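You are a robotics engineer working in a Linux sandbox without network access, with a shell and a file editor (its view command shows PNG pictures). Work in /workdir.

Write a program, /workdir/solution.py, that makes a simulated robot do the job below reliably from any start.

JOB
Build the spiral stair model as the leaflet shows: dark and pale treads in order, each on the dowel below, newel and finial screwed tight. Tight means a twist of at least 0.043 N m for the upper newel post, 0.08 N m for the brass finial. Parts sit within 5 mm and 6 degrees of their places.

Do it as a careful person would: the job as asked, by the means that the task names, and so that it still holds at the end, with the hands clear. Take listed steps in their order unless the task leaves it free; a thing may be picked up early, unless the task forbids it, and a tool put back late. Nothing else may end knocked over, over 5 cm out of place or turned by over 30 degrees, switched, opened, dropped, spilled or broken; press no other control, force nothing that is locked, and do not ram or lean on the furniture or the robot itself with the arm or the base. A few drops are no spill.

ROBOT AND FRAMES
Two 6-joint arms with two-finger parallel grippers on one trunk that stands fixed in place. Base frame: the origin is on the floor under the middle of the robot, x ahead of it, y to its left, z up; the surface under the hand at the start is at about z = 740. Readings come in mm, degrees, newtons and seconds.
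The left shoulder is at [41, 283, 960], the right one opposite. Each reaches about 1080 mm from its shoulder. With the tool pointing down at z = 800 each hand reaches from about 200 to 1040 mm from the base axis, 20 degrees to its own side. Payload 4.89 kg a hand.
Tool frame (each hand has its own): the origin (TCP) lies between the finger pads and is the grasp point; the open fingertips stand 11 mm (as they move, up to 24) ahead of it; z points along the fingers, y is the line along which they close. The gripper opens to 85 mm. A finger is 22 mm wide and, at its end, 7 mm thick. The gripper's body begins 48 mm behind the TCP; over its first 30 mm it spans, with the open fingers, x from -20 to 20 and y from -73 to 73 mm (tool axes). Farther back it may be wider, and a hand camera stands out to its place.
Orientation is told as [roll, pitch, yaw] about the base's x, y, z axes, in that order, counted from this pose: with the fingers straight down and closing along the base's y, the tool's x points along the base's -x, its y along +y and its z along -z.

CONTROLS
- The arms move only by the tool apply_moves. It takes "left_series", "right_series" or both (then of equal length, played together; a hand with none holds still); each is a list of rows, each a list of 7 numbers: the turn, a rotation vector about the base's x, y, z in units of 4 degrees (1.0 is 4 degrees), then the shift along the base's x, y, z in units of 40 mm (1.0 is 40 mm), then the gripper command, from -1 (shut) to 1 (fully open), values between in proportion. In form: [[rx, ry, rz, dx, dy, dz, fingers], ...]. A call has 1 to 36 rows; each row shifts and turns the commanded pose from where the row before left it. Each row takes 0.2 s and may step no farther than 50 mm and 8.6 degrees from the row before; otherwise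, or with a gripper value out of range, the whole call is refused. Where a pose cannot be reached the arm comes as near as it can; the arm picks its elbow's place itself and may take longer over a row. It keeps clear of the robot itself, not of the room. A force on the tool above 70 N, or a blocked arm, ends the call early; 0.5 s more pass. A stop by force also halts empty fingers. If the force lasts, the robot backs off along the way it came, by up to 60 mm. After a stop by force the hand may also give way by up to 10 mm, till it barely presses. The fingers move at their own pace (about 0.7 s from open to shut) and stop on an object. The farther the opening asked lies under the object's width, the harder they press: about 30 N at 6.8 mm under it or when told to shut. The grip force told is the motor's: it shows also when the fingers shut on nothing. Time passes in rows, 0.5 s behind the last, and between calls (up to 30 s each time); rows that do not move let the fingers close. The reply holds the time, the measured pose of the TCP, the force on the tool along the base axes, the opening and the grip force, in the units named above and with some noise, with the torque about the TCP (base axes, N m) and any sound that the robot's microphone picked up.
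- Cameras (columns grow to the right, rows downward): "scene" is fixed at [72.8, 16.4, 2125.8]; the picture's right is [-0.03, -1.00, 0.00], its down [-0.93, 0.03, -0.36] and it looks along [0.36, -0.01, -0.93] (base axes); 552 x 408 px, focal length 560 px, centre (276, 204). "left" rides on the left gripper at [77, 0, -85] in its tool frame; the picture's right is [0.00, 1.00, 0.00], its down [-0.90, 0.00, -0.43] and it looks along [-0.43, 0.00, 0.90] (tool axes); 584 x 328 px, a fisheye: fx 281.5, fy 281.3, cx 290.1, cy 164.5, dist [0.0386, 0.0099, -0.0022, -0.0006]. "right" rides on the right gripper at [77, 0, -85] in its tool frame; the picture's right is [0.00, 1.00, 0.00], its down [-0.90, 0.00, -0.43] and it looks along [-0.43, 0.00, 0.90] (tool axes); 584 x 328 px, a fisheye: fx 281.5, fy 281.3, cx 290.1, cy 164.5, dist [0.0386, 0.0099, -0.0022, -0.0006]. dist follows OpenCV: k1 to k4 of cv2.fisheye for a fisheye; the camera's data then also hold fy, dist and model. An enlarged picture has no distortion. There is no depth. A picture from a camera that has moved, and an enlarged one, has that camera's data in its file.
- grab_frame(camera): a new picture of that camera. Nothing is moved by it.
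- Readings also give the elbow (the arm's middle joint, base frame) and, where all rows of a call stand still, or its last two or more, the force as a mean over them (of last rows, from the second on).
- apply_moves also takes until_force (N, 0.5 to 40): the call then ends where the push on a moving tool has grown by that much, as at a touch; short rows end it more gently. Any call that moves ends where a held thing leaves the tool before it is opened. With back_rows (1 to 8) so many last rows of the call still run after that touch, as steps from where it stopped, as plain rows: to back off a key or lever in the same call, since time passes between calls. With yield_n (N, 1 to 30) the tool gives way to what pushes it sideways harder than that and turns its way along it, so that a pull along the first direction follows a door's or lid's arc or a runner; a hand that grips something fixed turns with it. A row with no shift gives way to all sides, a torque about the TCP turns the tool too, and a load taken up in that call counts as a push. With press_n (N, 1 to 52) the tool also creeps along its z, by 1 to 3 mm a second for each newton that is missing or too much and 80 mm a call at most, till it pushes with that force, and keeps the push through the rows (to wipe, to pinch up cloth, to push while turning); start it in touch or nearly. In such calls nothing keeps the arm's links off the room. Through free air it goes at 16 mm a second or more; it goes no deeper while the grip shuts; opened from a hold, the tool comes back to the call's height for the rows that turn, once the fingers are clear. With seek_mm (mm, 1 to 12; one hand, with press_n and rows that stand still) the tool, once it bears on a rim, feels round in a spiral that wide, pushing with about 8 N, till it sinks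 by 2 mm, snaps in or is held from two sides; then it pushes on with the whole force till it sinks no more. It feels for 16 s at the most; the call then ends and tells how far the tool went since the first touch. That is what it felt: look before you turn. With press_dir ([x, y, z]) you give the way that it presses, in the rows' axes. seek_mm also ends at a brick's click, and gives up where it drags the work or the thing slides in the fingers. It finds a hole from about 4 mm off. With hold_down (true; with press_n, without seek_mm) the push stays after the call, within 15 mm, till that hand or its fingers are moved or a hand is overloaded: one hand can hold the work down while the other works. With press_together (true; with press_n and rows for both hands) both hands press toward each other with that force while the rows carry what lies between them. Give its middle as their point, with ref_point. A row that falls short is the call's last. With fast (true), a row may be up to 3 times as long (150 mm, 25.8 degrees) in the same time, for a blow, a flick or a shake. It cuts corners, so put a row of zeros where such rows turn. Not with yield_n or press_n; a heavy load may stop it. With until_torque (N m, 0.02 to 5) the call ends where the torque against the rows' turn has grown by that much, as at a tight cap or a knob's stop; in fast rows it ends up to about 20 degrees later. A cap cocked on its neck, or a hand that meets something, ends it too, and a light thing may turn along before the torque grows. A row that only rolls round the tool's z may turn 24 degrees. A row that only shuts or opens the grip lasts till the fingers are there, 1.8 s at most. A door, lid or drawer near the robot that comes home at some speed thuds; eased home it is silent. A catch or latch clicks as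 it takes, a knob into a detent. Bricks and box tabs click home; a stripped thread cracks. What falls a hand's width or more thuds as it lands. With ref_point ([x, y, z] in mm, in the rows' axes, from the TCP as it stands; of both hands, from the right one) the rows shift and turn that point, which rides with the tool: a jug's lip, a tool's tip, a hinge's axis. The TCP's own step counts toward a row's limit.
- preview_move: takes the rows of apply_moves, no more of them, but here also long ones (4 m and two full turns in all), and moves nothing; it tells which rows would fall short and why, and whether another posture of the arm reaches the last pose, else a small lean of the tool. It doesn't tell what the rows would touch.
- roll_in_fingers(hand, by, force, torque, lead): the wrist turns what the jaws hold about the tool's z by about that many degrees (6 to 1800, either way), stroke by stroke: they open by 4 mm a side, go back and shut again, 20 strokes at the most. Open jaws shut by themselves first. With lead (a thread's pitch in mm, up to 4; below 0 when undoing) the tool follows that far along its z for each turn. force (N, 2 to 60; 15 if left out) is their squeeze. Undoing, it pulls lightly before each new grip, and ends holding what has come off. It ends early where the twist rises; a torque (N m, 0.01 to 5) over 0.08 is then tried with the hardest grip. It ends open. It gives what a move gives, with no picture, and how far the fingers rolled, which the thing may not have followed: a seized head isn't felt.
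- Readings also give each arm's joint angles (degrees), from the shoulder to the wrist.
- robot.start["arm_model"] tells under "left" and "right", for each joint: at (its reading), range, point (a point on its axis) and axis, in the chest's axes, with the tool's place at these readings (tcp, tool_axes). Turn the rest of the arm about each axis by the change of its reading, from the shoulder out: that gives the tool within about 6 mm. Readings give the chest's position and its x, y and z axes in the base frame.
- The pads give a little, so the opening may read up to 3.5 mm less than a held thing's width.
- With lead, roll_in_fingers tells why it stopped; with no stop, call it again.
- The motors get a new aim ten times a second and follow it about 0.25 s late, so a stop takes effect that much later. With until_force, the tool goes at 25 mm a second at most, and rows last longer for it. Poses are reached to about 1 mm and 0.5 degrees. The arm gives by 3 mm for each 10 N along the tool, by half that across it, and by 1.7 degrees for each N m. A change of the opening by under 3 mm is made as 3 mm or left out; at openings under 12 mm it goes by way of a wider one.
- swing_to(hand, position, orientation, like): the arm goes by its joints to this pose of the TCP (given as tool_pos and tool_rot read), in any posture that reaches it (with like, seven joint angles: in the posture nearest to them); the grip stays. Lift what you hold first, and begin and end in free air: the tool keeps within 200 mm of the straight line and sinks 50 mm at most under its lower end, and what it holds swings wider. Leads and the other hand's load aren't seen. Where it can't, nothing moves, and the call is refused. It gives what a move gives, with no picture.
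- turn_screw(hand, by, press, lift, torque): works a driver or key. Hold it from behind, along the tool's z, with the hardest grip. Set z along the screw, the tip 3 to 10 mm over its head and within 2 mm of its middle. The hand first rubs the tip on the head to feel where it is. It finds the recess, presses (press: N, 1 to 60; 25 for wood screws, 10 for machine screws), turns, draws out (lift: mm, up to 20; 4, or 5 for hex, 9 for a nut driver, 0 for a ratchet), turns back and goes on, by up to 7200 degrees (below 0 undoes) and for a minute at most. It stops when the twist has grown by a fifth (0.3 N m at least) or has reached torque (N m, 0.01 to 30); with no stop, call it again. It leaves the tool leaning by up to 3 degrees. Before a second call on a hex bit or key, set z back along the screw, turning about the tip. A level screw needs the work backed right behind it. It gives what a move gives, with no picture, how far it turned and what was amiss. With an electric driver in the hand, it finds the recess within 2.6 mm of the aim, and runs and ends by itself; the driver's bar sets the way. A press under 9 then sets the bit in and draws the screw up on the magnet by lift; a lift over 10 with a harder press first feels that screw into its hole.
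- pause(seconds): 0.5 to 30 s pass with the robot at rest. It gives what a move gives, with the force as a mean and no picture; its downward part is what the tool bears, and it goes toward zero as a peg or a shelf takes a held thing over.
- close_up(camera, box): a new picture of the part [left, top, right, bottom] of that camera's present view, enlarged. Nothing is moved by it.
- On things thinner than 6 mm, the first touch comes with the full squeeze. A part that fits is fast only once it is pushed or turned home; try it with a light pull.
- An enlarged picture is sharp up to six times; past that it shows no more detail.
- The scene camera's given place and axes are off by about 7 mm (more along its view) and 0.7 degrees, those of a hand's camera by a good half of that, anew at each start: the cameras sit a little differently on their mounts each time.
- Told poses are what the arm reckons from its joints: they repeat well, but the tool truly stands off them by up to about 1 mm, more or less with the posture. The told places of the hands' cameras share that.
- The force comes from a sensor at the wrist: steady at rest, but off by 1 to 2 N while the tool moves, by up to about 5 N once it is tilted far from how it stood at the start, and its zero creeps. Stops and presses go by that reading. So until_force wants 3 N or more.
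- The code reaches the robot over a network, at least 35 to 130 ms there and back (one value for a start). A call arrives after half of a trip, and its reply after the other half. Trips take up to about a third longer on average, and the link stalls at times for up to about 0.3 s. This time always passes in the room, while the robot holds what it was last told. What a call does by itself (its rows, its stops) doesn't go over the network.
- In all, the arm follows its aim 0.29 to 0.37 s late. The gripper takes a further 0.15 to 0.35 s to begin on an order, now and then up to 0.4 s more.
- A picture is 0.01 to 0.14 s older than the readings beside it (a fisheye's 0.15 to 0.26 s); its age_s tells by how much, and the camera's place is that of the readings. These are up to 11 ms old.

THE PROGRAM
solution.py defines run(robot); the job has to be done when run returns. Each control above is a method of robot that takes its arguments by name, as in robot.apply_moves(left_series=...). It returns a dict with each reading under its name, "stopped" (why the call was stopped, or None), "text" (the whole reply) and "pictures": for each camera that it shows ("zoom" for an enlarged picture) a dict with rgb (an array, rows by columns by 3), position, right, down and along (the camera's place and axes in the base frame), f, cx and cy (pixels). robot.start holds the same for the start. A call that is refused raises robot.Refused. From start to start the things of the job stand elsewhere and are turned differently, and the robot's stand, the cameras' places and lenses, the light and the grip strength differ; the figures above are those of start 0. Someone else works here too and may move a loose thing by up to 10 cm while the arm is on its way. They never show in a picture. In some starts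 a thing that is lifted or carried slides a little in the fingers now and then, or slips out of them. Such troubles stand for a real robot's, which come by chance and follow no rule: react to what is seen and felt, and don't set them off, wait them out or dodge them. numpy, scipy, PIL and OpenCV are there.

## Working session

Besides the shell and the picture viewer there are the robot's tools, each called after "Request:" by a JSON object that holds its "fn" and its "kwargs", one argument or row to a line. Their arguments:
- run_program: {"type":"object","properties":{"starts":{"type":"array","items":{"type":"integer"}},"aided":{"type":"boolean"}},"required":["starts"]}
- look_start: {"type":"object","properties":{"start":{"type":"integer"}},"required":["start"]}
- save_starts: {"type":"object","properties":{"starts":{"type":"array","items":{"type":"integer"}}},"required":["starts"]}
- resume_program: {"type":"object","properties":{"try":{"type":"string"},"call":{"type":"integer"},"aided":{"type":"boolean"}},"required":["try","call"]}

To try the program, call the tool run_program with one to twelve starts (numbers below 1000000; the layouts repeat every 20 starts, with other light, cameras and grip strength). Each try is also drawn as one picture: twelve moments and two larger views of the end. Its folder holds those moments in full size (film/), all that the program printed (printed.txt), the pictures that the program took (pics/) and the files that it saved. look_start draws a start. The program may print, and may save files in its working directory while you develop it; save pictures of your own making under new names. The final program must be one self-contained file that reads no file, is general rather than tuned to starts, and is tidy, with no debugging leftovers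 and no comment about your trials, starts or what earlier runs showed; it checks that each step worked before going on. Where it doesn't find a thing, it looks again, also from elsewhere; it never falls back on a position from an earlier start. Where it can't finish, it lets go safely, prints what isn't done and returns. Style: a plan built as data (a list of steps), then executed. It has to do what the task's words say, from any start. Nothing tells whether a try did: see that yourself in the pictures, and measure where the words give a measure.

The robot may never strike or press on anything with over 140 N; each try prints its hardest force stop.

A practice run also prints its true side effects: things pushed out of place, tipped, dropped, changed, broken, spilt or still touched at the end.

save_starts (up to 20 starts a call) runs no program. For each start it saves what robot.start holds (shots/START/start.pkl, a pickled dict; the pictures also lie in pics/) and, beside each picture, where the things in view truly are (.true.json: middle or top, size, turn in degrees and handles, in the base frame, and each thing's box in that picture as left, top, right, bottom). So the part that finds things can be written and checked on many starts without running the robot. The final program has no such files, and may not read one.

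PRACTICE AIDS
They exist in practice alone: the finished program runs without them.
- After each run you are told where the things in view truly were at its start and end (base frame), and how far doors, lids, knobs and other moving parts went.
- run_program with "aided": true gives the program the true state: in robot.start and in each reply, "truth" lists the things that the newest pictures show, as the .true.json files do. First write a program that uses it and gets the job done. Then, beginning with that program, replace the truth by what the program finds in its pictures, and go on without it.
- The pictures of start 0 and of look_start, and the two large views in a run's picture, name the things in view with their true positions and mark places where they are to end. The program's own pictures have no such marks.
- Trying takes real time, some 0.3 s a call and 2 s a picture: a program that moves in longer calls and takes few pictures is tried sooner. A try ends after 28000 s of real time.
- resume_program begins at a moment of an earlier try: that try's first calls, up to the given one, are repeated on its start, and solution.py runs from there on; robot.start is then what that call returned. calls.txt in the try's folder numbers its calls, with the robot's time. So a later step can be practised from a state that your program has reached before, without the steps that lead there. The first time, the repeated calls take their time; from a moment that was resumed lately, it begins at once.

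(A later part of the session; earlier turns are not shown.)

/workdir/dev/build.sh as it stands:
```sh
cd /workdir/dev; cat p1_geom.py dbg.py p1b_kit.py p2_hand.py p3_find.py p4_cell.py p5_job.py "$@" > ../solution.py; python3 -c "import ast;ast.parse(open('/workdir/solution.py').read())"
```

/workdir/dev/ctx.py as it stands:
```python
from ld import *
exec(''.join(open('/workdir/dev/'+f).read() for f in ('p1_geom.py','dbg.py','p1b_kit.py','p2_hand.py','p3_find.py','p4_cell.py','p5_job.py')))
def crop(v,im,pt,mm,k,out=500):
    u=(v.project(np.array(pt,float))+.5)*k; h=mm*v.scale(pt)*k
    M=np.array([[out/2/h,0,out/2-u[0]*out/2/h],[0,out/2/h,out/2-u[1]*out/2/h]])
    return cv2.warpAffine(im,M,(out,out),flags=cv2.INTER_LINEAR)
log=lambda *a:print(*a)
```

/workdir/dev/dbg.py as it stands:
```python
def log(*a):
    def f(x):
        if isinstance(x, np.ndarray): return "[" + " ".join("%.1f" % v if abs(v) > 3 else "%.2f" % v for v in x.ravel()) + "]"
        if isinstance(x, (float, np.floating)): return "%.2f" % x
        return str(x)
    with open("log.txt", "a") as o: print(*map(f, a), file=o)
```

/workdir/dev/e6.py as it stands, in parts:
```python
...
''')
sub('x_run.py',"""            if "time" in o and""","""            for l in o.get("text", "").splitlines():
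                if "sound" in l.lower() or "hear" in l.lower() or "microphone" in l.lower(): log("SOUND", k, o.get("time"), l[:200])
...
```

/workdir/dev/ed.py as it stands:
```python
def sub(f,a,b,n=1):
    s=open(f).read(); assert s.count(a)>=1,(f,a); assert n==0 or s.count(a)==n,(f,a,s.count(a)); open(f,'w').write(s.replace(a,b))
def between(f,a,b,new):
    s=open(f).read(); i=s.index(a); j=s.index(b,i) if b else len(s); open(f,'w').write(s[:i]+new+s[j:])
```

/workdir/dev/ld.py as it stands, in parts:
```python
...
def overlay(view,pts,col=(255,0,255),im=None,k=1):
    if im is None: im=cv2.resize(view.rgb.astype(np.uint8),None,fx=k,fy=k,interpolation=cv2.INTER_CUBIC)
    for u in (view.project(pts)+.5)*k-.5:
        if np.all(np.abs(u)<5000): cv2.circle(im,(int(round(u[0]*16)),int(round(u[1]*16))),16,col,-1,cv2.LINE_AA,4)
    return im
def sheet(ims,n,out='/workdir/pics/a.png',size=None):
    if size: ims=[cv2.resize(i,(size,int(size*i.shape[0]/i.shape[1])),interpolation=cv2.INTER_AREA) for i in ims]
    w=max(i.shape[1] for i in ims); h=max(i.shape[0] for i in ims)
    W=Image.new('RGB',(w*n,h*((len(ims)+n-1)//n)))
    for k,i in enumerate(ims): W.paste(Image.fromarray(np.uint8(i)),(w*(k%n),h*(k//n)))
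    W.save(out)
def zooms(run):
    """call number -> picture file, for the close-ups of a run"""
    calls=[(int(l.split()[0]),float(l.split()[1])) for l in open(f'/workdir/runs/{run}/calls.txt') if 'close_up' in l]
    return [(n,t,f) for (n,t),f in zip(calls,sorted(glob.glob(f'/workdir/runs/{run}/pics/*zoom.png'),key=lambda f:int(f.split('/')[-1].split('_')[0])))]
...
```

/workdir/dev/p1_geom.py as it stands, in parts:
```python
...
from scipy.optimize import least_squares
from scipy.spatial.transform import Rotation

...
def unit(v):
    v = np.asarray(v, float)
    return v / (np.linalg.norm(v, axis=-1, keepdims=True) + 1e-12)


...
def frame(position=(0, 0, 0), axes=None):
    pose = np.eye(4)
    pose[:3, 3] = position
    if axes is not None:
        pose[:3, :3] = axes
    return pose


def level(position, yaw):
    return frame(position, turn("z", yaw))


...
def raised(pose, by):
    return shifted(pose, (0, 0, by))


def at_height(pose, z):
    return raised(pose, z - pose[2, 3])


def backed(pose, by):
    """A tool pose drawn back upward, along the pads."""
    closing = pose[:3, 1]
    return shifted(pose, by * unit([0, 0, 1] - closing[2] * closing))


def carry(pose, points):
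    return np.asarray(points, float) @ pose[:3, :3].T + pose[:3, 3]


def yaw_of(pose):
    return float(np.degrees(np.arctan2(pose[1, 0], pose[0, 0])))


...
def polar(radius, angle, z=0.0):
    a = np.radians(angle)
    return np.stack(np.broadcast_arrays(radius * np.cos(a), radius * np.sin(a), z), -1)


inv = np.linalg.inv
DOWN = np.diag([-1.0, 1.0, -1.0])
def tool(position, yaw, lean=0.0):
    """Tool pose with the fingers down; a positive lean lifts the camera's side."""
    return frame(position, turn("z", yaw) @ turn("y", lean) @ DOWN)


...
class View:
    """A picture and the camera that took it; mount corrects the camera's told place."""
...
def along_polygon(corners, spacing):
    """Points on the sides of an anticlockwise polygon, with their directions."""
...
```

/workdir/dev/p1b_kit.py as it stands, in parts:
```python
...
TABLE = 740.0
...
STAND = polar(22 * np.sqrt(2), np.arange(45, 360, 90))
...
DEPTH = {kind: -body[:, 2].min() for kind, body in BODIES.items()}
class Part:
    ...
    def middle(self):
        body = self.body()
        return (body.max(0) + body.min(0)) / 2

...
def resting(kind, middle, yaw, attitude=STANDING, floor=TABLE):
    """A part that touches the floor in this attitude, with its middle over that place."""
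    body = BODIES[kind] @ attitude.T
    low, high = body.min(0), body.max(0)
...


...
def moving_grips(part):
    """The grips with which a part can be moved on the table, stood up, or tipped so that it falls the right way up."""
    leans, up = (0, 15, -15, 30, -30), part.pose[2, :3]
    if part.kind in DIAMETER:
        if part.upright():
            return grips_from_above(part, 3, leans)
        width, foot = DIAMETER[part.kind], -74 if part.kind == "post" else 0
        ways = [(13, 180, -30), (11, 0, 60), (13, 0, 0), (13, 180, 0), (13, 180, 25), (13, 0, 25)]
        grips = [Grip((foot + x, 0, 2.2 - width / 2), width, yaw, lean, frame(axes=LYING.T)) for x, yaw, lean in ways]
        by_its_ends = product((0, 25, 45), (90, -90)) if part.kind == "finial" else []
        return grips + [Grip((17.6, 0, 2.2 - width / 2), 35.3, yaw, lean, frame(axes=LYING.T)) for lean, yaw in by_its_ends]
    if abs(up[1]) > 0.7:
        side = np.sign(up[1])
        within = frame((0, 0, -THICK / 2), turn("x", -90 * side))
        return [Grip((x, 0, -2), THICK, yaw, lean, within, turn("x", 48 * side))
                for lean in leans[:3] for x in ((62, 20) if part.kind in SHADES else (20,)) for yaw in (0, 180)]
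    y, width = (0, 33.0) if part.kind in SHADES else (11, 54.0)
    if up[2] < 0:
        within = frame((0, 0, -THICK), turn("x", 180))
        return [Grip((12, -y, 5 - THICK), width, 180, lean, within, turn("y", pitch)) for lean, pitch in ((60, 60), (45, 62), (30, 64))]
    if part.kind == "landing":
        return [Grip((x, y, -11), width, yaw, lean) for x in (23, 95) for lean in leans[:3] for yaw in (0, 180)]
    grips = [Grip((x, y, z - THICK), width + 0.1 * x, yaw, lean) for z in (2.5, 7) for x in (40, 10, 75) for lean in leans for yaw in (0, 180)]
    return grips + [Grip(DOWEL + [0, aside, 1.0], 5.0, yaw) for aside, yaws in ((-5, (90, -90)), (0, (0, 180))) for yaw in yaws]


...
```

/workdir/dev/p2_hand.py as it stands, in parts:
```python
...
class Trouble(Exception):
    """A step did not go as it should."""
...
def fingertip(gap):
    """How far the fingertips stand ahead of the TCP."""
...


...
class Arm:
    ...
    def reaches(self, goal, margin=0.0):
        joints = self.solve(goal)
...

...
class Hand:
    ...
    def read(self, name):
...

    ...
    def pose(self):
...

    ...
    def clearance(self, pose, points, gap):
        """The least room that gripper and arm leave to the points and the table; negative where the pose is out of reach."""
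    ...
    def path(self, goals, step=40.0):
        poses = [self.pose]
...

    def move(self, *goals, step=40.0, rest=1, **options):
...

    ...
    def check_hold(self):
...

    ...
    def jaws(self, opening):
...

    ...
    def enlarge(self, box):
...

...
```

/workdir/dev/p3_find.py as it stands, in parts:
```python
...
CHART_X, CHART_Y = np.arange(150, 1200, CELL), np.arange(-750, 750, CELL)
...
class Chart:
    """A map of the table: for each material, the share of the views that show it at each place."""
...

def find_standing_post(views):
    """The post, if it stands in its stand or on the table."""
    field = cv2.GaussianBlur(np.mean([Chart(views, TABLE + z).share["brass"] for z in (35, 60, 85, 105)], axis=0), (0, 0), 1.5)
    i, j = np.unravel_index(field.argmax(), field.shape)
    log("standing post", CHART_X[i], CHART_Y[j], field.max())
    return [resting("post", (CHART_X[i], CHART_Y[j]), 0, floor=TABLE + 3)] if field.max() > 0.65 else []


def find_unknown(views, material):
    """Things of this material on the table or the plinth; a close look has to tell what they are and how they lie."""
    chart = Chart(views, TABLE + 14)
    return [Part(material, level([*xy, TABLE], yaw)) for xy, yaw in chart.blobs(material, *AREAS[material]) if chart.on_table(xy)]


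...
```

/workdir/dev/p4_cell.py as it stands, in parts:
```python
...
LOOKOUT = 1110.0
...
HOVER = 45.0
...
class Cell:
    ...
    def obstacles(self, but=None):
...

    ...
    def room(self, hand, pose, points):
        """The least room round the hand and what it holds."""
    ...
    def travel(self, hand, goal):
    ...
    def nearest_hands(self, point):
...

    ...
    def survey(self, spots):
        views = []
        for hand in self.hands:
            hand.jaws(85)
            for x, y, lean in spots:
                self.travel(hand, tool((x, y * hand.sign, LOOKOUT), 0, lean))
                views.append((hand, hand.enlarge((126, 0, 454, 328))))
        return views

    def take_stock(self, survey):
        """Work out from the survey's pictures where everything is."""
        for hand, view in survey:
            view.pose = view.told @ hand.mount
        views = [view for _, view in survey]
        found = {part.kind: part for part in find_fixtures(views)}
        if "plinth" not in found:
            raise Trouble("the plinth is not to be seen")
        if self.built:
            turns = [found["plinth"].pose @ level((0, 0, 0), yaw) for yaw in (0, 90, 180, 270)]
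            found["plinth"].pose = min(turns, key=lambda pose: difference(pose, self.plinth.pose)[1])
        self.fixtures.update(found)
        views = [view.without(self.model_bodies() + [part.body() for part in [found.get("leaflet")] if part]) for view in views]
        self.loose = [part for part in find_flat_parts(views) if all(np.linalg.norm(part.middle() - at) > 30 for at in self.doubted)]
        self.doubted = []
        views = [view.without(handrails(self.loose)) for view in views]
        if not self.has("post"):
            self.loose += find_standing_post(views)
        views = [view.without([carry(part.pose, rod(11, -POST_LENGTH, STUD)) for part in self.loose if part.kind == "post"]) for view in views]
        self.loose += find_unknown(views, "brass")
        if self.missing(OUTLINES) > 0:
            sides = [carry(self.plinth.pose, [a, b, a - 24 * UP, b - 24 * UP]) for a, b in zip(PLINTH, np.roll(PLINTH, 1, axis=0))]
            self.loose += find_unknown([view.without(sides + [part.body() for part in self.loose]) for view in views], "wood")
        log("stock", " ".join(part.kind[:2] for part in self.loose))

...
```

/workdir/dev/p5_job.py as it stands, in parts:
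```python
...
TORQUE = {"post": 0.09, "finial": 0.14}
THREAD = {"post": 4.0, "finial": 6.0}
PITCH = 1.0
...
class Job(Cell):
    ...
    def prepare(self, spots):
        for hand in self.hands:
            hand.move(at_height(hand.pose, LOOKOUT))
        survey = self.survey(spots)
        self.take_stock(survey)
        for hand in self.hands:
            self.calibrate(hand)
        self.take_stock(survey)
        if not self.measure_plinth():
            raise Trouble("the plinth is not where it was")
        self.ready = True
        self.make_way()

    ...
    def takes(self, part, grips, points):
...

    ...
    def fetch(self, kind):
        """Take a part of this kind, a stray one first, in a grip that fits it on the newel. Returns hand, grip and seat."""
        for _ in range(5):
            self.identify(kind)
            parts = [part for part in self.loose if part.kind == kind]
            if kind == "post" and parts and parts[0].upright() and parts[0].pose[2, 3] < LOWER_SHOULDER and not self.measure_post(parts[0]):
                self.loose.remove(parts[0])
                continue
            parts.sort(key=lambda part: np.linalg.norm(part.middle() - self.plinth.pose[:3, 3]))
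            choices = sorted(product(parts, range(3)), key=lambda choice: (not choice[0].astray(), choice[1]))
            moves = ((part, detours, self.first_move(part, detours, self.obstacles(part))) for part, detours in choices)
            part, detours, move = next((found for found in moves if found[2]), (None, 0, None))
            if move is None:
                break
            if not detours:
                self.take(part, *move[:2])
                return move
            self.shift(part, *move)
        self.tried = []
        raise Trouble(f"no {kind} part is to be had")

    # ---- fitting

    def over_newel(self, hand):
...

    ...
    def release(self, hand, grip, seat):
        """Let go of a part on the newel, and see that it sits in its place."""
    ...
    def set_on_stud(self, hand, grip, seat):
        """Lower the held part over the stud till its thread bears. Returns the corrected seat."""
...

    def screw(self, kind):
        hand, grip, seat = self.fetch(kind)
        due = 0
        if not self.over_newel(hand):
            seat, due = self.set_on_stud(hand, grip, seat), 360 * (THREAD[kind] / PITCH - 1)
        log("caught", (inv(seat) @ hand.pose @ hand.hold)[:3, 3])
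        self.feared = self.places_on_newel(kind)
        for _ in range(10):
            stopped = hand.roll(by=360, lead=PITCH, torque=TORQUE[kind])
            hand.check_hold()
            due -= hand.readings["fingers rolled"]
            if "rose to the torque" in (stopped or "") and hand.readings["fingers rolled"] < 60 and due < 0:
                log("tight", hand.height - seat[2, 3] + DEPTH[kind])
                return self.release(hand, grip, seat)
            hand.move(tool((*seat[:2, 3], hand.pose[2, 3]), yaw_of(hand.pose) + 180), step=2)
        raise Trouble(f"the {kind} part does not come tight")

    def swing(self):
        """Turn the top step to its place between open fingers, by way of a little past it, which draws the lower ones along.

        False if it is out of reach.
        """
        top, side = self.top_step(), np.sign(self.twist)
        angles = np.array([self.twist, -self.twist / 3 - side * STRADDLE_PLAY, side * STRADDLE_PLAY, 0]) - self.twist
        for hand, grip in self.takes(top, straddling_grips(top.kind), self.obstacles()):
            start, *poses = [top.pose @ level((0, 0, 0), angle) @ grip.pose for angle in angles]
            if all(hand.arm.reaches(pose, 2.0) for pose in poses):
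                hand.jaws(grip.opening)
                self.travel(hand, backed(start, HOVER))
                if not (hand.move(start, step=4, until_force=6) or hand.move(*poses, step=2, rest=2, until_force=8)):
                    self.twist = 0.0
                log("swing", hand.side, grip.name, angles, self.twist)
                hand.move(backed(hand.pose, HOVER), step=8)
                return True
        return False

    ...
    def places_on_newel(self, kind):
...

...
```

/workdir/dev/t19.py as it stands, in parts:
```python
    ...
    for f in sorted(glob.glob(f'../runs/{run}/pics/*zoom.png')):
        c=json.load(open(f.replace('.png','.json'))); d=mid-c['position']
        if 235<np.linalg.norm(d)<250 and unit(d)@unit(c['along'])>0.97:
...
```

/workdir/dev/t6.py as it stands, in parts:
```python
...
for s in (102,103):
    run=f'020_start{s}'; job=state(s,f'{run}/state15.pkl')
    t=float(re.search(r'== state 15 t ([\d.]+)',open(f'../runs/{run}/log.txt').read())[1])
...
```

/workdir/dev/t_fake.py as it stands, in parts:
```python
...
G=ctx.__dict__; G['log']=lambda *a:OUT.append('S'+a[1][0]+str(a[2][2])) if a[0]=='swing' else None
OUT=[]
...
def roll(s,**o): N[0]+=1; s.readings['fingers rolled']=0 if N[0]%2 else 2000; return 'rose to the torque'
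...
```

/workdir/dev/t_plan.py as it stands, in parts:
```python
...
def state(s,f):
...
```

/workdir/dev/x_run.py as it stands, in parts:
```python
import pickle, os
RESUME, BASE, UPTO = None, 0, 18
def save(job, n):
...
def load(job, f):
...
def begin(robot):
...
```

View /workdir/runs/026_start153/film.png

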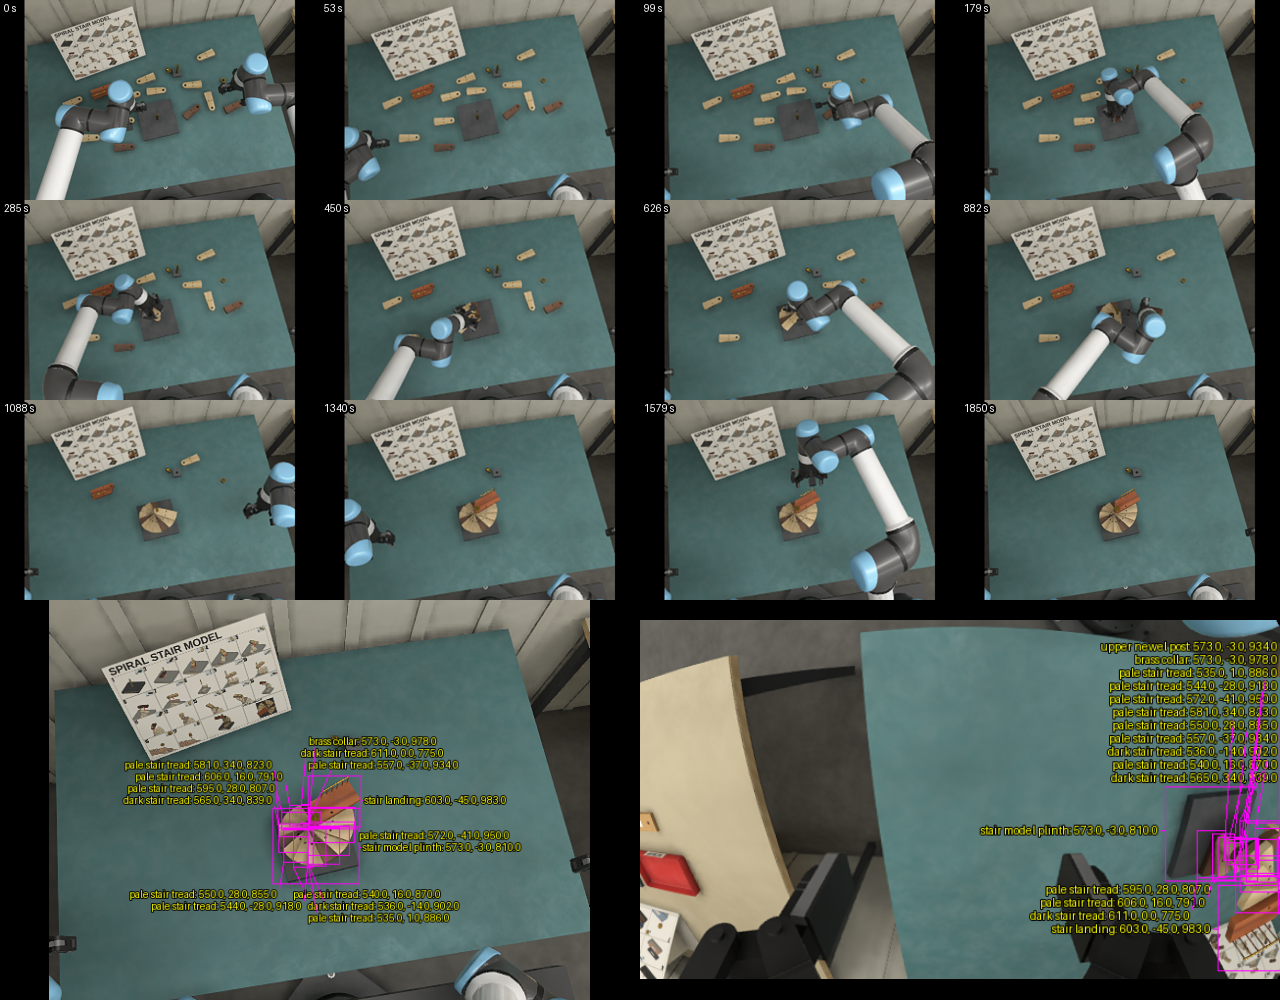

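```bash
cd /workdir/dev; cat > t21.py <<'E'
from t_plan import *
run='026_start153'; job=state(153,run+'/state15.pkl')
fin=[p for p in job.loose if p.kind=='finial'][0]; st=job.fixtures['stand']; print(st.pose[:3,3],yaw_of(st.pose),fin.pose[:3,3])
Z=[f for n,t,f in zooms(run)]; ims=[]
for f in Z[::-1]:
    c=json.load(open(f.replace('.png','.json'))); d=fin.middle()-c['position']
    if np.linalg.norm(d)<300 and unit(d)@unit(c['along'])>0.99:
        v=View(load(f),job.hands[1].mount); ims.append(overlay(v,np.r_[carry(st.pose,along_polygon(STAND,3)[0])])); break
sheet(ims,2,size=600)
pts=job.obstacles(fin)
for g in moving_grips(fin):
    print(g.name,[(bool(h.arm.reaches(backed(fin.pose@g.pose,r),4)),round(float(h.clearance(backed(fin.pose@g.pose,r),pts,g.opening)),1)) for h in job.hands for r in (0,45)])
E
python3 t21.py; grep -h "^brass finial" ../runs/02[0-6]*/log.txt | awk '{print $3,$4}' | tr -d '[' | awk '{printf "%d,%d\n",$1/10,$2/10}' | sort -u | tr '\n' ' '; for r in ../runs/02[36]*; do echo $(basename $r) $(grep -m1 "^brass finial" $r/log.txt); done
```

```text
[ 818.05742106 -150.11332399  762.14140561] -0.05583278908666922 [ 826.98171412 -115.11598023  751.19023517]
(13, 180, -30) [(False, -1.0), (False, -1.0), (False, -1.0), (False, -1.0)]
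(11, 0, 60) [(False, -1.0), (False, -1.0), (False, -1.0), (False, -1.0)]
(13, 0, 0) [(False, -1.0), (False, -1.0), (True, 0.0), (True, 26.0)]
(13, 180, 0) [(False, -1.0), (False, -1.0), (True, 0.0), (True, 26.0)]
(13, 180, 25) [(True, -50.3), (True, -37.8), (True, 0.0), (True, 23.3)]
(13, 0, 25) [(False, -1.0), (False, -1.0), (False, -1.0), (False, -1.0)]
(17.6, 90, 0) [(False, -1.0), (False, -1.0), (True, 0.0), (True, 26.1)]
(17.6, -90, 0) [(False, -1.0), (False, -1.0), (True, 0.0), (True, 26.1)]
(17.6, 90, 25) [(True, 1.3), (True, 17.5), (True, -24.4), (True, -21.9)]
(17.6, -90, 25) [(False, -1.0), (False, -1.0), (True, 0.0), (True, 26.0)]
(17.6, 90, 45) [(True, 0.1), (True, 29.2), (True, -25.3), (True, -33.4)]
(17.6, -90, 45) [(False, -1.0), (False, -1.0), (True, 0.0), (True, 25.8)]
40,-28 40,-29 49,-22 50,-35 55,-43 59,-40 62,-9 63,-37 64,-18 65,-14 69,11 70,-45 73,-4 73,-45 74,-4 76,-1 76,-2 79,-19 79,-20 79,-33 79,-34 79,-8 81,-11 81,-16 82,-11 88,-6 90,-15 91,-15 91,-17 93,-15 93,-18 93,-19 98,-11 023_start138 brass finial [933.1 -190.4 751.2] [-0.60 0.80 0.02] 0.97
023_start139 brass finial [592.3 -409.2 751.2] [0.41 -0.91 0.02] 0.98
023_start140 brass finial [794.0 -85.6 751.2] [0.42 0.91 0.01] 0.98
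023_start141 brass finial [639.1 -378.3 751.2] [0.48 0.88 0.02] 0.97
023_start142 brass finial [656.1 -148.4 751.2] [0.92 0.39 0.01] 1.00
023_start143 brass finial [910.7 -159.4 751.2] [0.45 -0.89 0.02] 0.96
023_start144 brass finial [798.4 -334.1 751.2] [0.08 -1.00 0.02] 0.98
023_start145 brass finial [558.0 -439.2 751.2] [0.86 0.51 0.02] 0.99
023_start146 brass finial [821.7 -112.3 751.2] [0.31 -0.95 0.03] 0.95
023_start147 brass finial [911.7 -150.8 751.2] [-0.79 -0.61 0.02] 0.97
023_start148 brass finial [647.8 -180.1 751.2] [-0.54 0.84 0.01] 0.94
023_start149 brass finial [884.8 -63.5 751.2] [-0.78 -0.62 0.01] 1.00
026_start150 brass finial [768.1 -13.0 751.2] [0.12 -0.99 0.02] 0.97
026_start151 brass finial [742.2 -41.5 751.2] [0.73 -0.68 0.02] 0.95
026_start152 brass finial [794.6 -202.1 751.2] [-0.41 0.91 0.02] 1.00
026_start153 brass finial [826.8 -115.5 751.2] [0.87 0.49 0.02] 0.98
026_start154 brass finial [506.3 -356.2 751.2] [-0.92 0.38 0.02] 1.00
026_start155 brass finial [403.6 -290.9 751.2] [-0.95 -0.32 0.02] 1.00
026_start156 brass finial [708.5 -458.1 751.2] [-0.99 0.13 0.02] 1.00
026_start157 brass finial [810.5 -165.9 751.2] [0.49 -0.87 -0.00] 0.97
026_start158 brass finial [934.6 -189.6 751.2] [-0.60 0.80 0.03] 0.95
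026_start159 brass finial [590.5 -409.2 751.2] [0.40 -0.91 0.02] 0.97
026_start160 brass finial [793.0 -85.2 751.2] [0.42 0.91 0.01] 0.99
026_start161 brass finial [637.5 -378.8 751.2] [0.48 0.88 0.01] 0.97
```

View /workdir/pics/a.png

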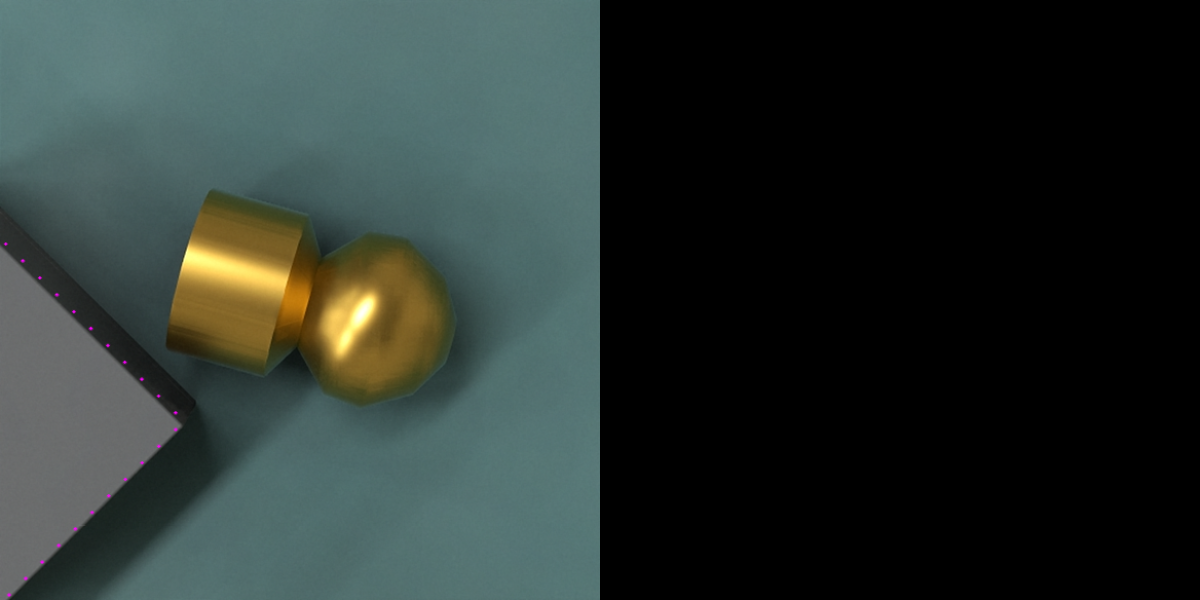

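```bash
cd /workdir/runs; grep -B5 -A12 "stopped on its way" 026_start158/log.txt | cut -c1-170; echo; grep -B3 -A3 "shifted in the f" 026_start156/log.txt | cut -c1-170; for r in 026*; do echo -n "$r: "; grep -E "^roll|^tight" $r/log.txt | awk '{if($1=="tight") printf "| "; else printf "%d%s ", $5, ($6=="None"?"":($7=="twist"?"t":"?"))}'; echo -n " missed $(grep -c '^missed' $r/log.txt) high $(grep -c '^too high' $r/log.txt) minsure "; grep "^sight" $r/log.txt | awk '{print $NF}' | sort | head -1; done
```

```text
mount left [-1.16 -0.15 -3.5 0.04 0.16 -0.15] 6 0.08
mount right [4.4 1.38 -7.5 -0.09 0.16 0.01] 6 0.08
standing post 872.00 -250.00 0.64
stock pa pa pa da pa pa pa da pa pa pa da la br br br
plinth by plinth [-1.20 -0.03 -0.72] -0.06 0.79
!! TROUBLE the right hand was stopped on its way t 126.20
standing post 872.00 -250.00 0.84
stock pa pa pa pa pa pa pa da pa da pa da la po br br
plinth by plinth [-0.94 0.23 -1.66] 0.06 0.81
brass finial [934.6 -189.6 751.2] [-0.60 0.80 0.03] 0.95
brass collar [986.2 -118.3 752.0] [-0.00 -0.00 1.00] 0.99
inspect dark [0.12 -0.24 -0.48] 0.35 0.93
grip right (-9, 0, 32) 32.40
sight [-1.25 1.54 0.32] [0.00 -0.01 -0.81] 0.65 newel [0.04 0.52] 0.73
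on [-0.37 0.37]
   sink 2.53 [-1.15 -0.51 6.2]
seat -0.37
placed [-0.50 0.11 -0.43] 0.50 0.15 0.77

inspect pale [-0.31 -0.66 -0.11] 0.05 1.00
grip right (-9, 0, 32) 32.50
sight [-0.59 -0.76 0.98] [0.20 -9.3 -2.83] 0.64 newel [-1.40 0.40] 0.79
!! TROUBLE the pale part has shifted in the fingers t 319.60
stopped right ): the force on the tool changed by as much as was asked; the commanded  [599.2 -329.1 768.7] [0.20 -0.10 2.00]
stopped right ): the force on the tool changed by as much as was asked; the commanded  [599.3 -329.1 768.7] [0.30 0.00 1.20]
stopped right ): the force on the tool changed by as much as was asked; the commanded  [599.4 -329.0 768.7] [0.40 0.00 1.50]
--
stopped right ): the force on the tool changed by as much as was asked; the commanded  [721.9 -82.3 898.9] [0.30 -2.00 2.20]
missed 1.46
sight [-0.24 0.11 0.42] [0.01 -0.20 -0.31] 0.63 newel [0.16 -0.08] 0.82
!! TROUBLE the pale part has shifted in the fingers t 510.50
stopped right ): the force on the tool changed by as much as was asked; the commanded  [992.6 -166.4 769.3] [0.80 -1.50 2.10]
stopped right ): the force on the tool changed by as much as was asked; the commanded  [992.7 -166.4 769.3] [0.80 -1.50 1.40]
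stopped right ): the force on the tool changed by as much as was asked; the commanded  [992.6 -166.4 769.3] [0.70 -1.40 1.70]
--
inspect pale [-1.11 0.47 0.63] 0.07 1.00
grip right (-9, 0, 32) 32.50
sight [0.90 -0.90 1.14] [0.41 -14.1 -3.3] 0.62 newel [-0.32 0.40] 0.82
!! TROUBLE the pale part has shifted in the fingers t 622.60
stopped right ): the force on the tool changed by as much as was asked; the commanded  [641.0 209.5 769.1] [-0.30 3.00 0.70]
stopped right ): the force on the tool changed by as much as was asked; the commanded  [641.0 209.4 769.1] [-0.20 2.70 0.40]
stopped right ): the force on the tool changed by as much as was asked; the commanded  [640.9 209.3 769.1] [-0.30 2.70 0.40]
026_start150: 360 360 360 360 1t | 360 360 360 360 360 312t 7t |  missed 1 high 0 minsure 0.66
026_start151: 360 360 360 360 290t 360 50t | 360 360 360 360 360 309t 5t |  missed 0 high 0 minsure 0.64
026_start152: 360 360 360 360 1t | 360 360 360 360 360 306t 1t |  missed 0 high 0 minsure 0.63
026_start153: 360 360 360 360 1t |  missed 0 high 0 minsure 0.65
026_start154: 360 360 360 318t 1t | 360 360 360 360 360 308t 1t |  missed 0 high 0 minsure 0.65
026_start155: 360 360 360 360 0t | 360 360 360 360 360 350t 1t |  missed 1 high 0 minsure 0.59
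026_start156: 360 360 360 360 1t | 360 360 360 360 360 313t 1t |  missed 1 high 0 minsure 0.59
026_start157: 360 360 360 325t 16t | 360 360 360 360 360 316t 8t |  missed 0 high 0 minsure 0.61
026_start158: 360 360 360 360 1t | 360 360 360 360 360 310t 6t |  missed 0 high 0 minsure 0.62
026_start159: 360 360 360 360 0t | 360 360 360 360 360 312t 6t |  missed 0 high 0 minsure 0.62
026_start160: 360 360 360 360 0t | 360 360 360 360 360 311t 5t |  missed 2 high 0 minsure 0.61
026_start161: 360 360 360 318t 1t | 360 360 360 360 360 318t 7t |  missed 0 high 0 minsure 0.64
```

```bash
cd /workdir/runs; grep -h "^standing post" 02*/log.txt | awk '{print $NF}' | sort | uniq -c | tr '\n' ';'; echo; grep -H "^standing post" 02*/log.txt | awk '$NF<0.72'; awk '$2>105 && $2<135' 026_start158/calls.txt; ls 026_start158/pics | sed -n 120,175p | tr '\n' ' '
```

```text
      2 0.27;      2 0.37;      2 0.39;      1 0.40;      1 0.41;      1 0.42;      2 0.44;      2 0.45;      1 0.49;      1 0.51;      1 0.59;      1 0.60;      1 0.62;      1 0.63;      1 0.64;      2 0.67;      1 0.68;      1 0.70;      1 0.72;      2 0.74;      3 0.75;      1 0.76;      1 0.78;      2 0.79;      6 0.80;     11 0.81;     11 0.82;     14 0.83;     27 0.84;     23 0.85;     17 0.86;     11 0.87;      1 0.88;      1 0.89;
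021_start110/log.txt:standing post 530.00 -474.00 0.51
021_start110/log.txt:standing post 532.00 -476.00 0.49
021_start112/log.txt:standing post 516.00 -418.00 0.40
021_start112/log.txt:standing post 516.00 -418.00 0.39
021_start113/log.txt:standing post 728.00 -392.00 0.37
021_start113/log.txt:standing post 726.00 -392.00 0.37
021_start124/log.txt:standing post 698.00 -488.00 0.44
021_start124/log.txt:standing post 698.00 -488.00 0.44
021_start125/log.txt:standing post 544.00 -426.00 0.62
021_start125/log.txt:standing post 542.00 -426.00 0.59
022_start128/log.txt:standing post 768.00 -148.00 0.67
022_start130/log.txt:standing post 440.00 -434.00 0.60
022_start131/log.txt:standing post 904.00 -272.00 0.45
022_start131/log.txt:standing post 894.00 -216.00 0.45
022_start131/log.txt:standing post 736.00 -52.00 0.27
022_start131/log.txt:standing post 738.00 -54.00 0.27
022_start132/log.txt:standing post 514.00 -416.00 0.42
022_start132/log.txt:standing post 516.00 -416.00 0.41
022_start132/log.txt:standing post 472.00 186.00 0.39
023_start148/log.txt:standing post 764.00 -156.00 0.63
026_start155/log.txt:standing post 770.00 -200.00 0.68
026_start155/log.txt:standing post 770.00 -200.00 0.70
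026_start158/log.txt:standing post 872.00 -256.00 0.67
026_start158/log.txt:standing post 872.00 -250.00 0.64
49 114.0 s apply_moves
50 114.0 s close_up
51 118.9 s apply_moves
52 118.9 s close_up
53 126.2 s apply_moves
54 128.5 s apply_moves
55 129.9 s apply_moves
56 131.2 s apply_moves
295_zoom.png 297_zoom.json 297_zoom.png 300_zoom.json 300_zoom.png 303_zoom.json 303_zoom.png 309_zoom.json 309_zoom.png 310_zoom.json 310_zoom.png 334_zoom.json 334_zoom.png 336_zoom.json 336_zoom.png 338_zoom.json 338_zoom.png 341_zoom.json 341_zoom.png 350_zoom.json 350_zoom.png 351_zoom.json 351_zoom.png 369_zoom.json 369_zoom.png 373_zoom.json 373_zoom.png 379_zoom.json 379_zoom.png 380_zoom.json 380_zoom.png 398_zoom.json 398_zoom.png 401_zoom.json 401_zoom.png 425_zoom.json 425_zoom.png 431_zoom.json 431_zoom.png 432_zoom.json 432_zoom.png 453_zoom.json 453_zoom.png 457_zoom.json 457_zoom.png 465_zoom.json 465_zoom.png 466_zoom.json 466_zoom.png 485_zoom.json 485_zoom.png 489_zoom.json 489_zoom.png 496_zoom.json 496_zoom.png 497_zoom.json 
```

```bash
cd /workdir/runs; grep -n "roll_in" 026_start151/calls.txt | head -8; sed -n '/== state 6/,/== state 7/p' 026_start151/log.txt | cut -c1-150; sed -n '/== state 6/,/== state 7/p' 026_start158/log.txt | cut -c1-150; cat ../dev/x_post.py | head -40
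```

```text
252:252 571.5 s roll_in_fingers
254:254 602.7 s roll_in_fingers
256:256 633.7 s roll_in_fingers
258:258 674.6 s roll_in_fingers
260:260 735.3 s roll_in_fingers
262:262 768.4 s roll_in_fingers
264:264 786.8 s roll_in_fingers
552:552 1402.8 s roll_in_fingers
== state 6 t 495.80 call 224
post [-1.02 0.44 0.71] 0.13 0.98
inspect post [-0.18 -0.03 0.80] 0.22 0.82
grip right (0, 0, 0) 12.00
sight [0.45 0.12 0.41] [0.04 0.07 -0.00] 0.99 newel [-0.44 0.28] 0.64
stopped right ): the force on the tool changed by as much as was asked; the commanded  [614.1 58.9 971.0] [0.80 1.10 -0.20]
stopped right ): the force on the tool changed by as much as was asked; the commanded  [614.1 58.9 971.0] [0.80 1.00 0.90]
stopped right ): the force on the tool changed by as much as was asked; the commanded  [614.1 58.9 971.0] [0.60 1.00 1.10]
stopped right ): the force on the tool changed by as much as was asked; the commanded  [614.1 58.9 971.0] [0.60 1.00 1.10]
caught [0.11 0.28 4.7]
roll [613.9 58.8 970.2] 360.00 None
roll [613.7 58.5 969.3] 360.00 None
roll [613.3 59.0 968.4] 360.00 None
roll [613.0 58.6 967.8] 360.00 None
roll [613.4 58.6 967.8] 290.00 the twist at the wrist rose to the torque asked for
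roll [613.8 58.7 967.6] 360.00 None
roll [612.1 58.9 967.6] 50.00 the twist at the wrist rose to the torque asked for
tight 1.32
placed [-0.02 -0.04 0.39] -0.00 0.28 0.98
== state 7 t 790.10 call 266
== state 6 t 565.50 call 255
post [-0.99 -0.96 0.39] 0.05 0.99
inspect post [-0.13 -0.00 0.64] 0.15 0.83
grip right (0, 0, 0) 12.10
sight [0.24 -0.84 0.06] [0.38 0.07 0.00] 0.97 newel [-0.32 0.04] 0.62
stopped right ): the force on the tool changed by as much as was asked; the commanded  [705.6 -92.7 970.1] [0.50 -1.10 0.40]
caught [0.31 0.19 3.9]
roll [704.5 -92.6 969.3] 360.00 None
roll [704.9 -92.9 969.3] 360.00 None
roll [705.3 -92.8 968.7] 360.00 None
roll [705.3 -92.8 967.8] 360.00 None
roll [705.6 -93.0 968.2] 1.00 the twist at the wrist rose to the torque asked for
tight 1.95
placed [0.18 0.03 0.28] -0.00 0.19 0.97
== state 7 t 745.20 call 289
def run(robot):
    job = begin(robot); load(job, "/workdir/runs/014_start0/state2.pkl")
    job.fixtures["plinth"].pose[2, 3] = PLINTH_TOP
    part = [p for p in job.loose if p.kind == "post"][0]
    hand = job.hands[1]; hand.jaws(50)
    views = []
    for yaw in (-45, 45):
        job.travel(hand, looking_at(carry(part.pose, (0, 0, -45)), 260, yaw, -15))
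        views.append(hand.zoom(part.body()))
    pose, share = fit_model(views, Turned(POST_PROFILE, (-92, 20)), part.pose, (6, 6, 3, 3, 3, .01), (6, 3, 1.5, .7, .5))
    log("post", part.pose[:3, 3], pose[:3, 3], pose[:3, 2] * 57.3, share)
    part.pose = pose
    grip = grips_for(part)[0]
    hand.jaws(grip.opening)
    goal = pose @ grip.pose
    job.travel(hand, raised(goal, 60)); hand.settle(raised(goal, 60))
    hand.move(goal, step=4, until_force=6); hand.settle(goal); hand.jaws(0)
    log(hand.gap, hand.feel())
    hand.held, hand.hold = part, inv(hand.pose) @ part.pose; job.loose.remove(part)
    hand.move(raised(hand.pose, 35), step=5)
    job.travel(hand, at_height(hand.pose, 1010))
    seat = job.sight(hand, level((*job.fixtures["plinth"].pose[:2, 3], UPPER_SHOULDER), yaw_of(part.pose)))
    def at(z): return raised(seat, z) @ inv(hand.hold)
    hand.move(at_height(at(0), hand.pose[2, 3]), at(STUD + 4), step=15); hand.settle(at(STUD + 4))
    zero = hand.feel()
    def tell(): log((hand.pose @ hand.hold)[:3, 3] - seat[:3, 3], hand.read("mean force") - zero)
    for i in range(14):
        hand.move(raised(hand.pose, -1), step=1, rest=2); tell()
        if hand.read("mean force")[2] - zero[2] > 4: break
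    hand.enlarge((126, 0, 454, 328))
    for i in range(5):
        r = hand.robot.roll_in_fingers(hand="right", by=360 if i < 2 else 1500, lead=1.0, torque=0.06)
        hand.readings.update(r); tell()
        log({k: v for k, v in r.items() if k not in ("text", "pictures") and not k.startswith(("left", "chest", "right_"))})
        if r["stopped"]: break
    print(r["text"][-600:])
```

```bash
cd /workdir/dev; python3 - <<'E'
s=open('x_run.py').read()
s=s[:s.index('def run(robot):')]+'''def run(robot):
    job = begin(robot); load(job, "/workdir/runs/026_start151/state6.pkl"); hand = job.hands[1]
    xy = np.array([613.7, 58.7])
    for o in (dict(torque=0.081), dict(torque=0.081), dict(torque=0.081, force=30), dict(torque=0.081, force=30), dict(torque=0.07, force=40), dict(torque=0.07, force=40),
              dict(torque=0.07, force=60), dict(torque=0.07, force=60), dict(torque=0.09, force=60), dict(torque=0.09, force=60), dict(torque=0.06)):
        t = hand.readings["time"]
        hand.roll(by=120, lead=PITCH, **o)
        log(o, hand.readings["time"] - t, hand.read("ft_torque") * 100)
        hand.move(tool((*xy, hand.pose[2, 3]), yaw_of(hand.pose) + 180), step=2)
    log(hand.robot.roll_in_fingers(hand="right", by=30, lead=1.0, torque=0.081)["text"])
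'''
open('x_tight.py','w').write(s)
E
sh build.sh x_tight.py
```

```text
(no output)
```

Request:
{"fn": "resume_program", "kwargs": {
  "try": "026_start151",
  "call": 259
}}

```text
start 151: the program ran to its end; ended at 914 s after 25 calls; force stops 0; side effects: none; picture: runs/027_start151/film.png
truly, at the start (base frame, mm): stair model plinth middle [614.0, 59.0, 810.0], turned -87.0 degrees; dark stair tread middle [547.0, 331.0, 751.0], turned 95.0 degrees; pale stair tread middle [423.0, 360.0, 751.0], turned -47.0 degrees; pale stair tread middle [775.0, -197.0, 751.0], turned 79.0 degrees; pale stair tread middle [684.0, 234.0, 751.0], turned 76.0 degrees; dark stair tread middle [636.0, -160.0, 751.0], turned 160.0 degrees; pale stair tread middle [666.0, 418.0, 751.0], turned 165.0 degrees; pale stair tread middle [631.0, -268.0, 751.0], turned -89.0 degrees; pale stair tread middle [608.0, 252.0, 751.0], turned 90.0 degrees; dark stair tread middle [422.0, -47.0, 751.0], turned -173.0 degrees; pale stair tread middle [860.0, -65.0, 751.0], turned -100.0 degrees; pale stair tread middle [434.0, 241.0, 751.0], turned -175.0 degrees; pale stair tread middle [548.0, -306.0, 751.0], turned 102.0 degrees; stair landing middle [764.0, 240.0, 769.0], turned 89.0 degrees; brass collar middle [959.0, -240.0, 746.0], turned -180.0 degrees; upper newel post middle [770.0, -100.0, 807.0], turned -90.0 degrees
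truly, at the end (base frame, mm): stair model plinth middle [614.0, 59.0, 810.0], turned -87.0 degrees; dark stair tread middle [547.0, 331.0, 751.0], turned 95.0 degrees; pale stair tread middle [423.0, 360.0, 751.0], turned -47.0 degrees; pale stair tread middle [775.0, -197.0, 751.0], turned 79.0 degrees; pale stair tread middle [580.0, 41.0, 791.0], turned -152.0 degrees; dark stair tread middle [576.0, 57.0, 775.0], turned -177.0 degrees; pale stair tread middle [666.0, 418.0, 751.0], turned 165.0 degrees; pale stair tread middle [631.0, -268.0, 751.0], turned -89.0 degrees; pale stair tread middle [591.0, 28.0, 807.0], turned -127.0 degrees; dark stair tread middle [621.0, 21.0, 838.0], turned -78.0 degrees; pale stair tread middle [636.0, 28.0, 855.0], turned -54.0 degrees; pale stair tread middle [605.0, 21.0, 823.0], turned -102.0 degrees; pale stair tread middle [548.0, -306.0, 751.0], turned 102.0 degrees; stair landing middle [764.0, 240.0, 769.0], turned 89.0 degrees; brass collar middle [959.0, -240.0, 746.0], turned -180.0 degrees; upper newel post middle [614.0, 59.0, 934.0], turned -90.0 degrees
```

```bash
cd /workdir/runs/027_start151; cut -c1-260 log.txt
```

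```text
roll [614.8 58.2 967.9] 0.00 the twist at the wrist rose to the torque asked for
{'torque': 0.081} 13.00 [-14.0 3.00 -1.00]
roll [613.8 58.7 967.9] 110.00 the twist at the wrist rose to the torque asked for
{'torque': 0.081} 25.00 [-4.0 -3.00 -1.00]
roll [613.8 58.6 967.9] 110.00 the twist at the wrist rose to the torque asked for
{'torque': 0.081, 'force': 30} 25.70 [-6.0 0.00 0.00]
roll [613.7 58.7 967.8] 111.00 the twist at the wrist rose to the torque asked for
{'torque': 0.081, 'force': 30} 34.60 [-10.0 6.0 -1.00]
roll [613.7 58.7 967.8] 0.00 the twist at the wrist rose to the torque asked for
{'torque': 0.07, 'force': 40} 12.70 [-6.0 -2.00 0.00]
roll [613.6 58.7 967.8] 1.00 the twist at the wrist rose to the torque asked for
{'torque': 0.07, 'force': 40} 13.00 [-12.0 0.00 2.00]
roll [613.6 58.7 967.8] 0.00 the twist at the wrist rose to the torque asked for
{'torque': 0.07, 'force': 60} 13.40 [-23.0 -7.0 0.00]
roll [613.6 58.8 967.8] 16.00 the twist at the wrist rose to the torque asked for
{'torque': 0.07, 'force': 60} 14.50 [0.00 -2.00 0.00]
roll [613.4 57.9 967.6] 120.00 None
{'torque': 0.09, 'force': 60} 18.70 [-15.0 0.00 1.00]
roll [613.7 58.4 968.0] 120.00 None
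{'torque': 0.09, 'force': 60} 27.00 [-10.0 3.00 0.00]
roll [613.9 58.3 968.0] 0.00 the twist at the wrist rose to the torque asked for
{'torque': 0.06} 19.00 [-20.0 5.0 0.00]
time: 913.9
left_tool_pos: [359.4, 538.9, 1110.9]
left_tool_rot: [0.3, -0.1, 0.0]
left_contact_force: [-0.5, -0.1, -0.3]
left_mean force: [-0.44, -0.3, -0.38]
left_ft_torque: [0.02, -0.06, 0.02]
left_finger_gap: 43.6
left_finger_force: 0.0
left_joint angles: [-46.2, -28.0, 0.0, 115.5, 87.7, 90.1, -46.2]
left_elbow: [-73.1, 270.9, 1334.8]
right_tool_pos: [613.7, 58.6, 968.1]
right_tool_rot: [0.0, 0.0, -67.1]
right_contact_force: [0.2, 0.4, 0.1]
right_mean force: [0.39, 0.21, 0.2]
right_ft_torque: [-0.04, 0.01, -0.01]
right_finger_gap: 19.2
right_finger_force: 0.1
right_joint angles: [30.3, 34.5, 0.0, 70.4, 104.8, 90.0, 97.4]
right_elbow: [264.1, -292.9, 1310.1]
chest position: [-0.1, 0.1, 960.2]
chest axes: [[1.0, 0.0, 0.0], [0.0, 1.0, 0.0], [0.0, 0.0, 1.0]]
fingers rolled: 30.0
strokes: 1
```

```bash
cd /workdir/dev; python3 - <<'E'
from ed import *
between('p5_job.py','    def screw(self, kind):','    def swing(self):','''    def screw(self, kind):
        """Roll the part home. Fingers that roll on past the thread's end are slipping: then squeeze harder and ask for less."""
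        hand, grip, seat = self.fetch(kind)
        turns_left = 1.0
        if not self.over_newel(hand):
            seat, turns_left = self.set_on_stud(hand, grip, seat), THREAD[kind] / PITCH
        log("caught", (inv(seat) @ hand.pose @ hand.hold)[:3, 3])
        self.feared = self.places_on_newel(kind)
        for _ in range(12):
            squeeze, share = (15, 1.0) if turns_left > -0.4 else (40, 0.75)
            stopped = hand.roll(by=360, lead=PITCH, force=squeeze, torque=share * TORQUE[kind])
            hand.check_hold()
            turns_left -= hand.readings["fingers rolled"] / 360
            if "rose to the torque" in (stopped or "") and hand.readings["fingers rolled"] < 60 and turns_left <= 1:
                log("tight", hand.height - seat[2, 3] + DEPTH[kind])
                return self.release(hand, grip, seat)
            hand.move(tool((*seat[:2, 3], hand.pose[2, 3]), yaw_of(hand.pose @ frame(axes=DOWN))), step=2)
        raise Trouble(f"the {kind} part does not come tight")

''')
between('p3_find.py','def find_standing_post','def find_unknown','''def find_standing_post(views, stand):
    """The post, if it stands on the table or, which takes less proof, in its stand."""
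    field = cv2.GaussianBlur(np.mean([Chart(views, TABLE + z).share["brass"] for z in (35, 60, 85, 105)], axis=0), (0, 0), 1.5)
    i, j = np.unravel_index(field.argmax(), field.shape)
    log("standing post", CHART_X[i], CHART_Y[j], field.max())
    post = resting("post", (CHART_X[i], CHART_Y[j]), 0, floor=TABLE + 3)
    housed = stand and np.linalg.norm((post.pose - stand.pose)[:2, 3]) < 15
    return [post] if field.max() > (0.45 if housed else 0.65) else []


''')
sub('p4_cell.py','find_standing_post(views)','find_standing_post(views, self.fixtures.get("stand"))')
sub('p1b_kit.py','''        ways = [(13, 180, -30), (11, 0, 60), (13, 0, 0), (13, 180, 0), (13, 180, 25), (13, 0, 25)]
''','''        ways = [(13, 180, -30), (11, 0, 60)] + [(x, yaw, lean) for x in (13, 20, 5) for lean in (0, 25) for yaw in (0, 180)]
''')
sub('p5_job.py','''            if move is None:
                break
''','''            if move is None:
                break
''')
E
grep -n "yaw_of(hand.pose" p*.py; python3 - <<'E'
import sys; sys.path.insert(0,'/workdir/dev')
from ctx import *
p=tool((0,0,0),37); print(yaw_of(p), yaw_of(p@frame(axes=DOWN)))
E
```

```text
p5_job.py:254:            hand.move(tool((*seat[:2, 3], hand.pose[2, 3]), yaw_of(hand.pose @ frame(axes=DOWN))), step=2)
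-143.0 37.0
```

```bash
cd /workdir/dev; python3 - <<'E'
from ed import *
sub('p1b_kit.py','for lean in (0, 25) for yaw in (0, 180)]','for lean in (0, 25) for yaw in (180, 0)]')
sub('p1_geom.py','from scipy.spatial.transform','from scipy.spatial.distance import cdist\nfrom scipy.spatial.transform')
between('p4_cell.py','        for hand in self.hands:\n            hand.jaws(85)','        return views','''        for hand, (x, y, lean) in product(self.hands, spots):
            self.travel(hand, tool((x, y * hand.sign, LOOKOUT), 0, lean))
            if hand.opening < 85:
                hand.jaws(85)
            views.append((hand, hand.enlarge((126, 0, 454, 328))))
''')
open('p4_cell.py','a').write('''
    def push_clear(self, part):
        """Push a part a little way over the table with shut fingers, to where it has the most room."""
        body, points = part.body(), self.obstacles(part)
        for yaw in sorted(range(0, 360, 15), key=lambda yaw: -sum(cdist(body + polar(by, yaw), points).min() for by in (6, 25)))[:13]:
            way = level([*part.middle()[:2], TABLE + 3 + fingertip(0)], yaw)
            behind = carry(inv(way), body)[:, 0].min() - 18
            for aside, spin, hand in product((0, 10, -10), (0, 90, -90, 180), self.nearest_hands(part.middle())):
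                start, middle, end = (way @ tool((behind + by, aside, 0), spin) for by in (0, 20, 40))
                poses = raised(start, HOVER), start, middle, end, raised(end, HOVER)
                if all(hand.arm.reaches(pose, 4.0) and hand.clearance(pose, points, 0) > 2.5 for pose in poses):
                    hand.jaws(0)
                    self.travel(hand, poses[0])
                    if not hand.move(start, step=4, until_force=6):
                        hand.move(end, step=3, until_force=8)
                    hand.move(raised(hand.pose, HOVER), step=8)
                    log("pushed", part.kind, hand.side, yaw, aside, spin)
                    return
''')
sub('p5_job.py','''        self.tried = []
        raise Trouble(f"no {kind} part is to be had")''','''        self.tried = []
        for part in [part for part in self.loose if part.kind == kind and part.middle()[2] < TABLE + 30][:1]:
            if not any(self.takes(part, moving_grips(part), self.obstacles(part))):
                self.push_clear(part)
        raise Trouble(f"no {kind} part is to be had")''')
s=open('x_run.py').read()
s=s.replace('None, 0, 18','"026_start153/state15.pkl", 539, 18')
open('x_a.py','w').write(s)
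open('x_b.py','w').write(s+'''
_mg = moving_grips
def moving_grips(part): return [g for g in _mg(part) if g.name[0] not in (20, 5)]
''')
E
sh build.sh x_b.py; cat > t22.py <<'E'
from t_fake import *
G['log']=print
job=state(153,'026_start153/state15.pkl'); job.ready=True
for h in job.hands: h.want=0; h.move(at_height(h.pose,LOOKOUT))
try: job.fetch('finial')
except Trouble as t: print(t)
print(OUT)
E
time python3 t22.py;  sh build.sh x_a.py; python3 t22.py; sh build.sh x_b.py
```

```text
grip right (20, 0, 0) 22.4
put down [ 0.  0. -4.]
grip right (11, 0, 60) 22.4
put down [ 0.  0. -4.]
grip right (0, 0, 0) 22.4
['r0>', 'r60>', 'r0']
grip right (20, 0, 0) 22.4
put down [ 0.  0. -4.]
grip right (11, 0, 60) 22.4
put down [ 0.  0. -4.]
grip right (0, 0, 0) 22.4
['r0>', 'r60>', 'r0']
real	0m4.371s
user	0m4.525s
sys	0m0.036s
```

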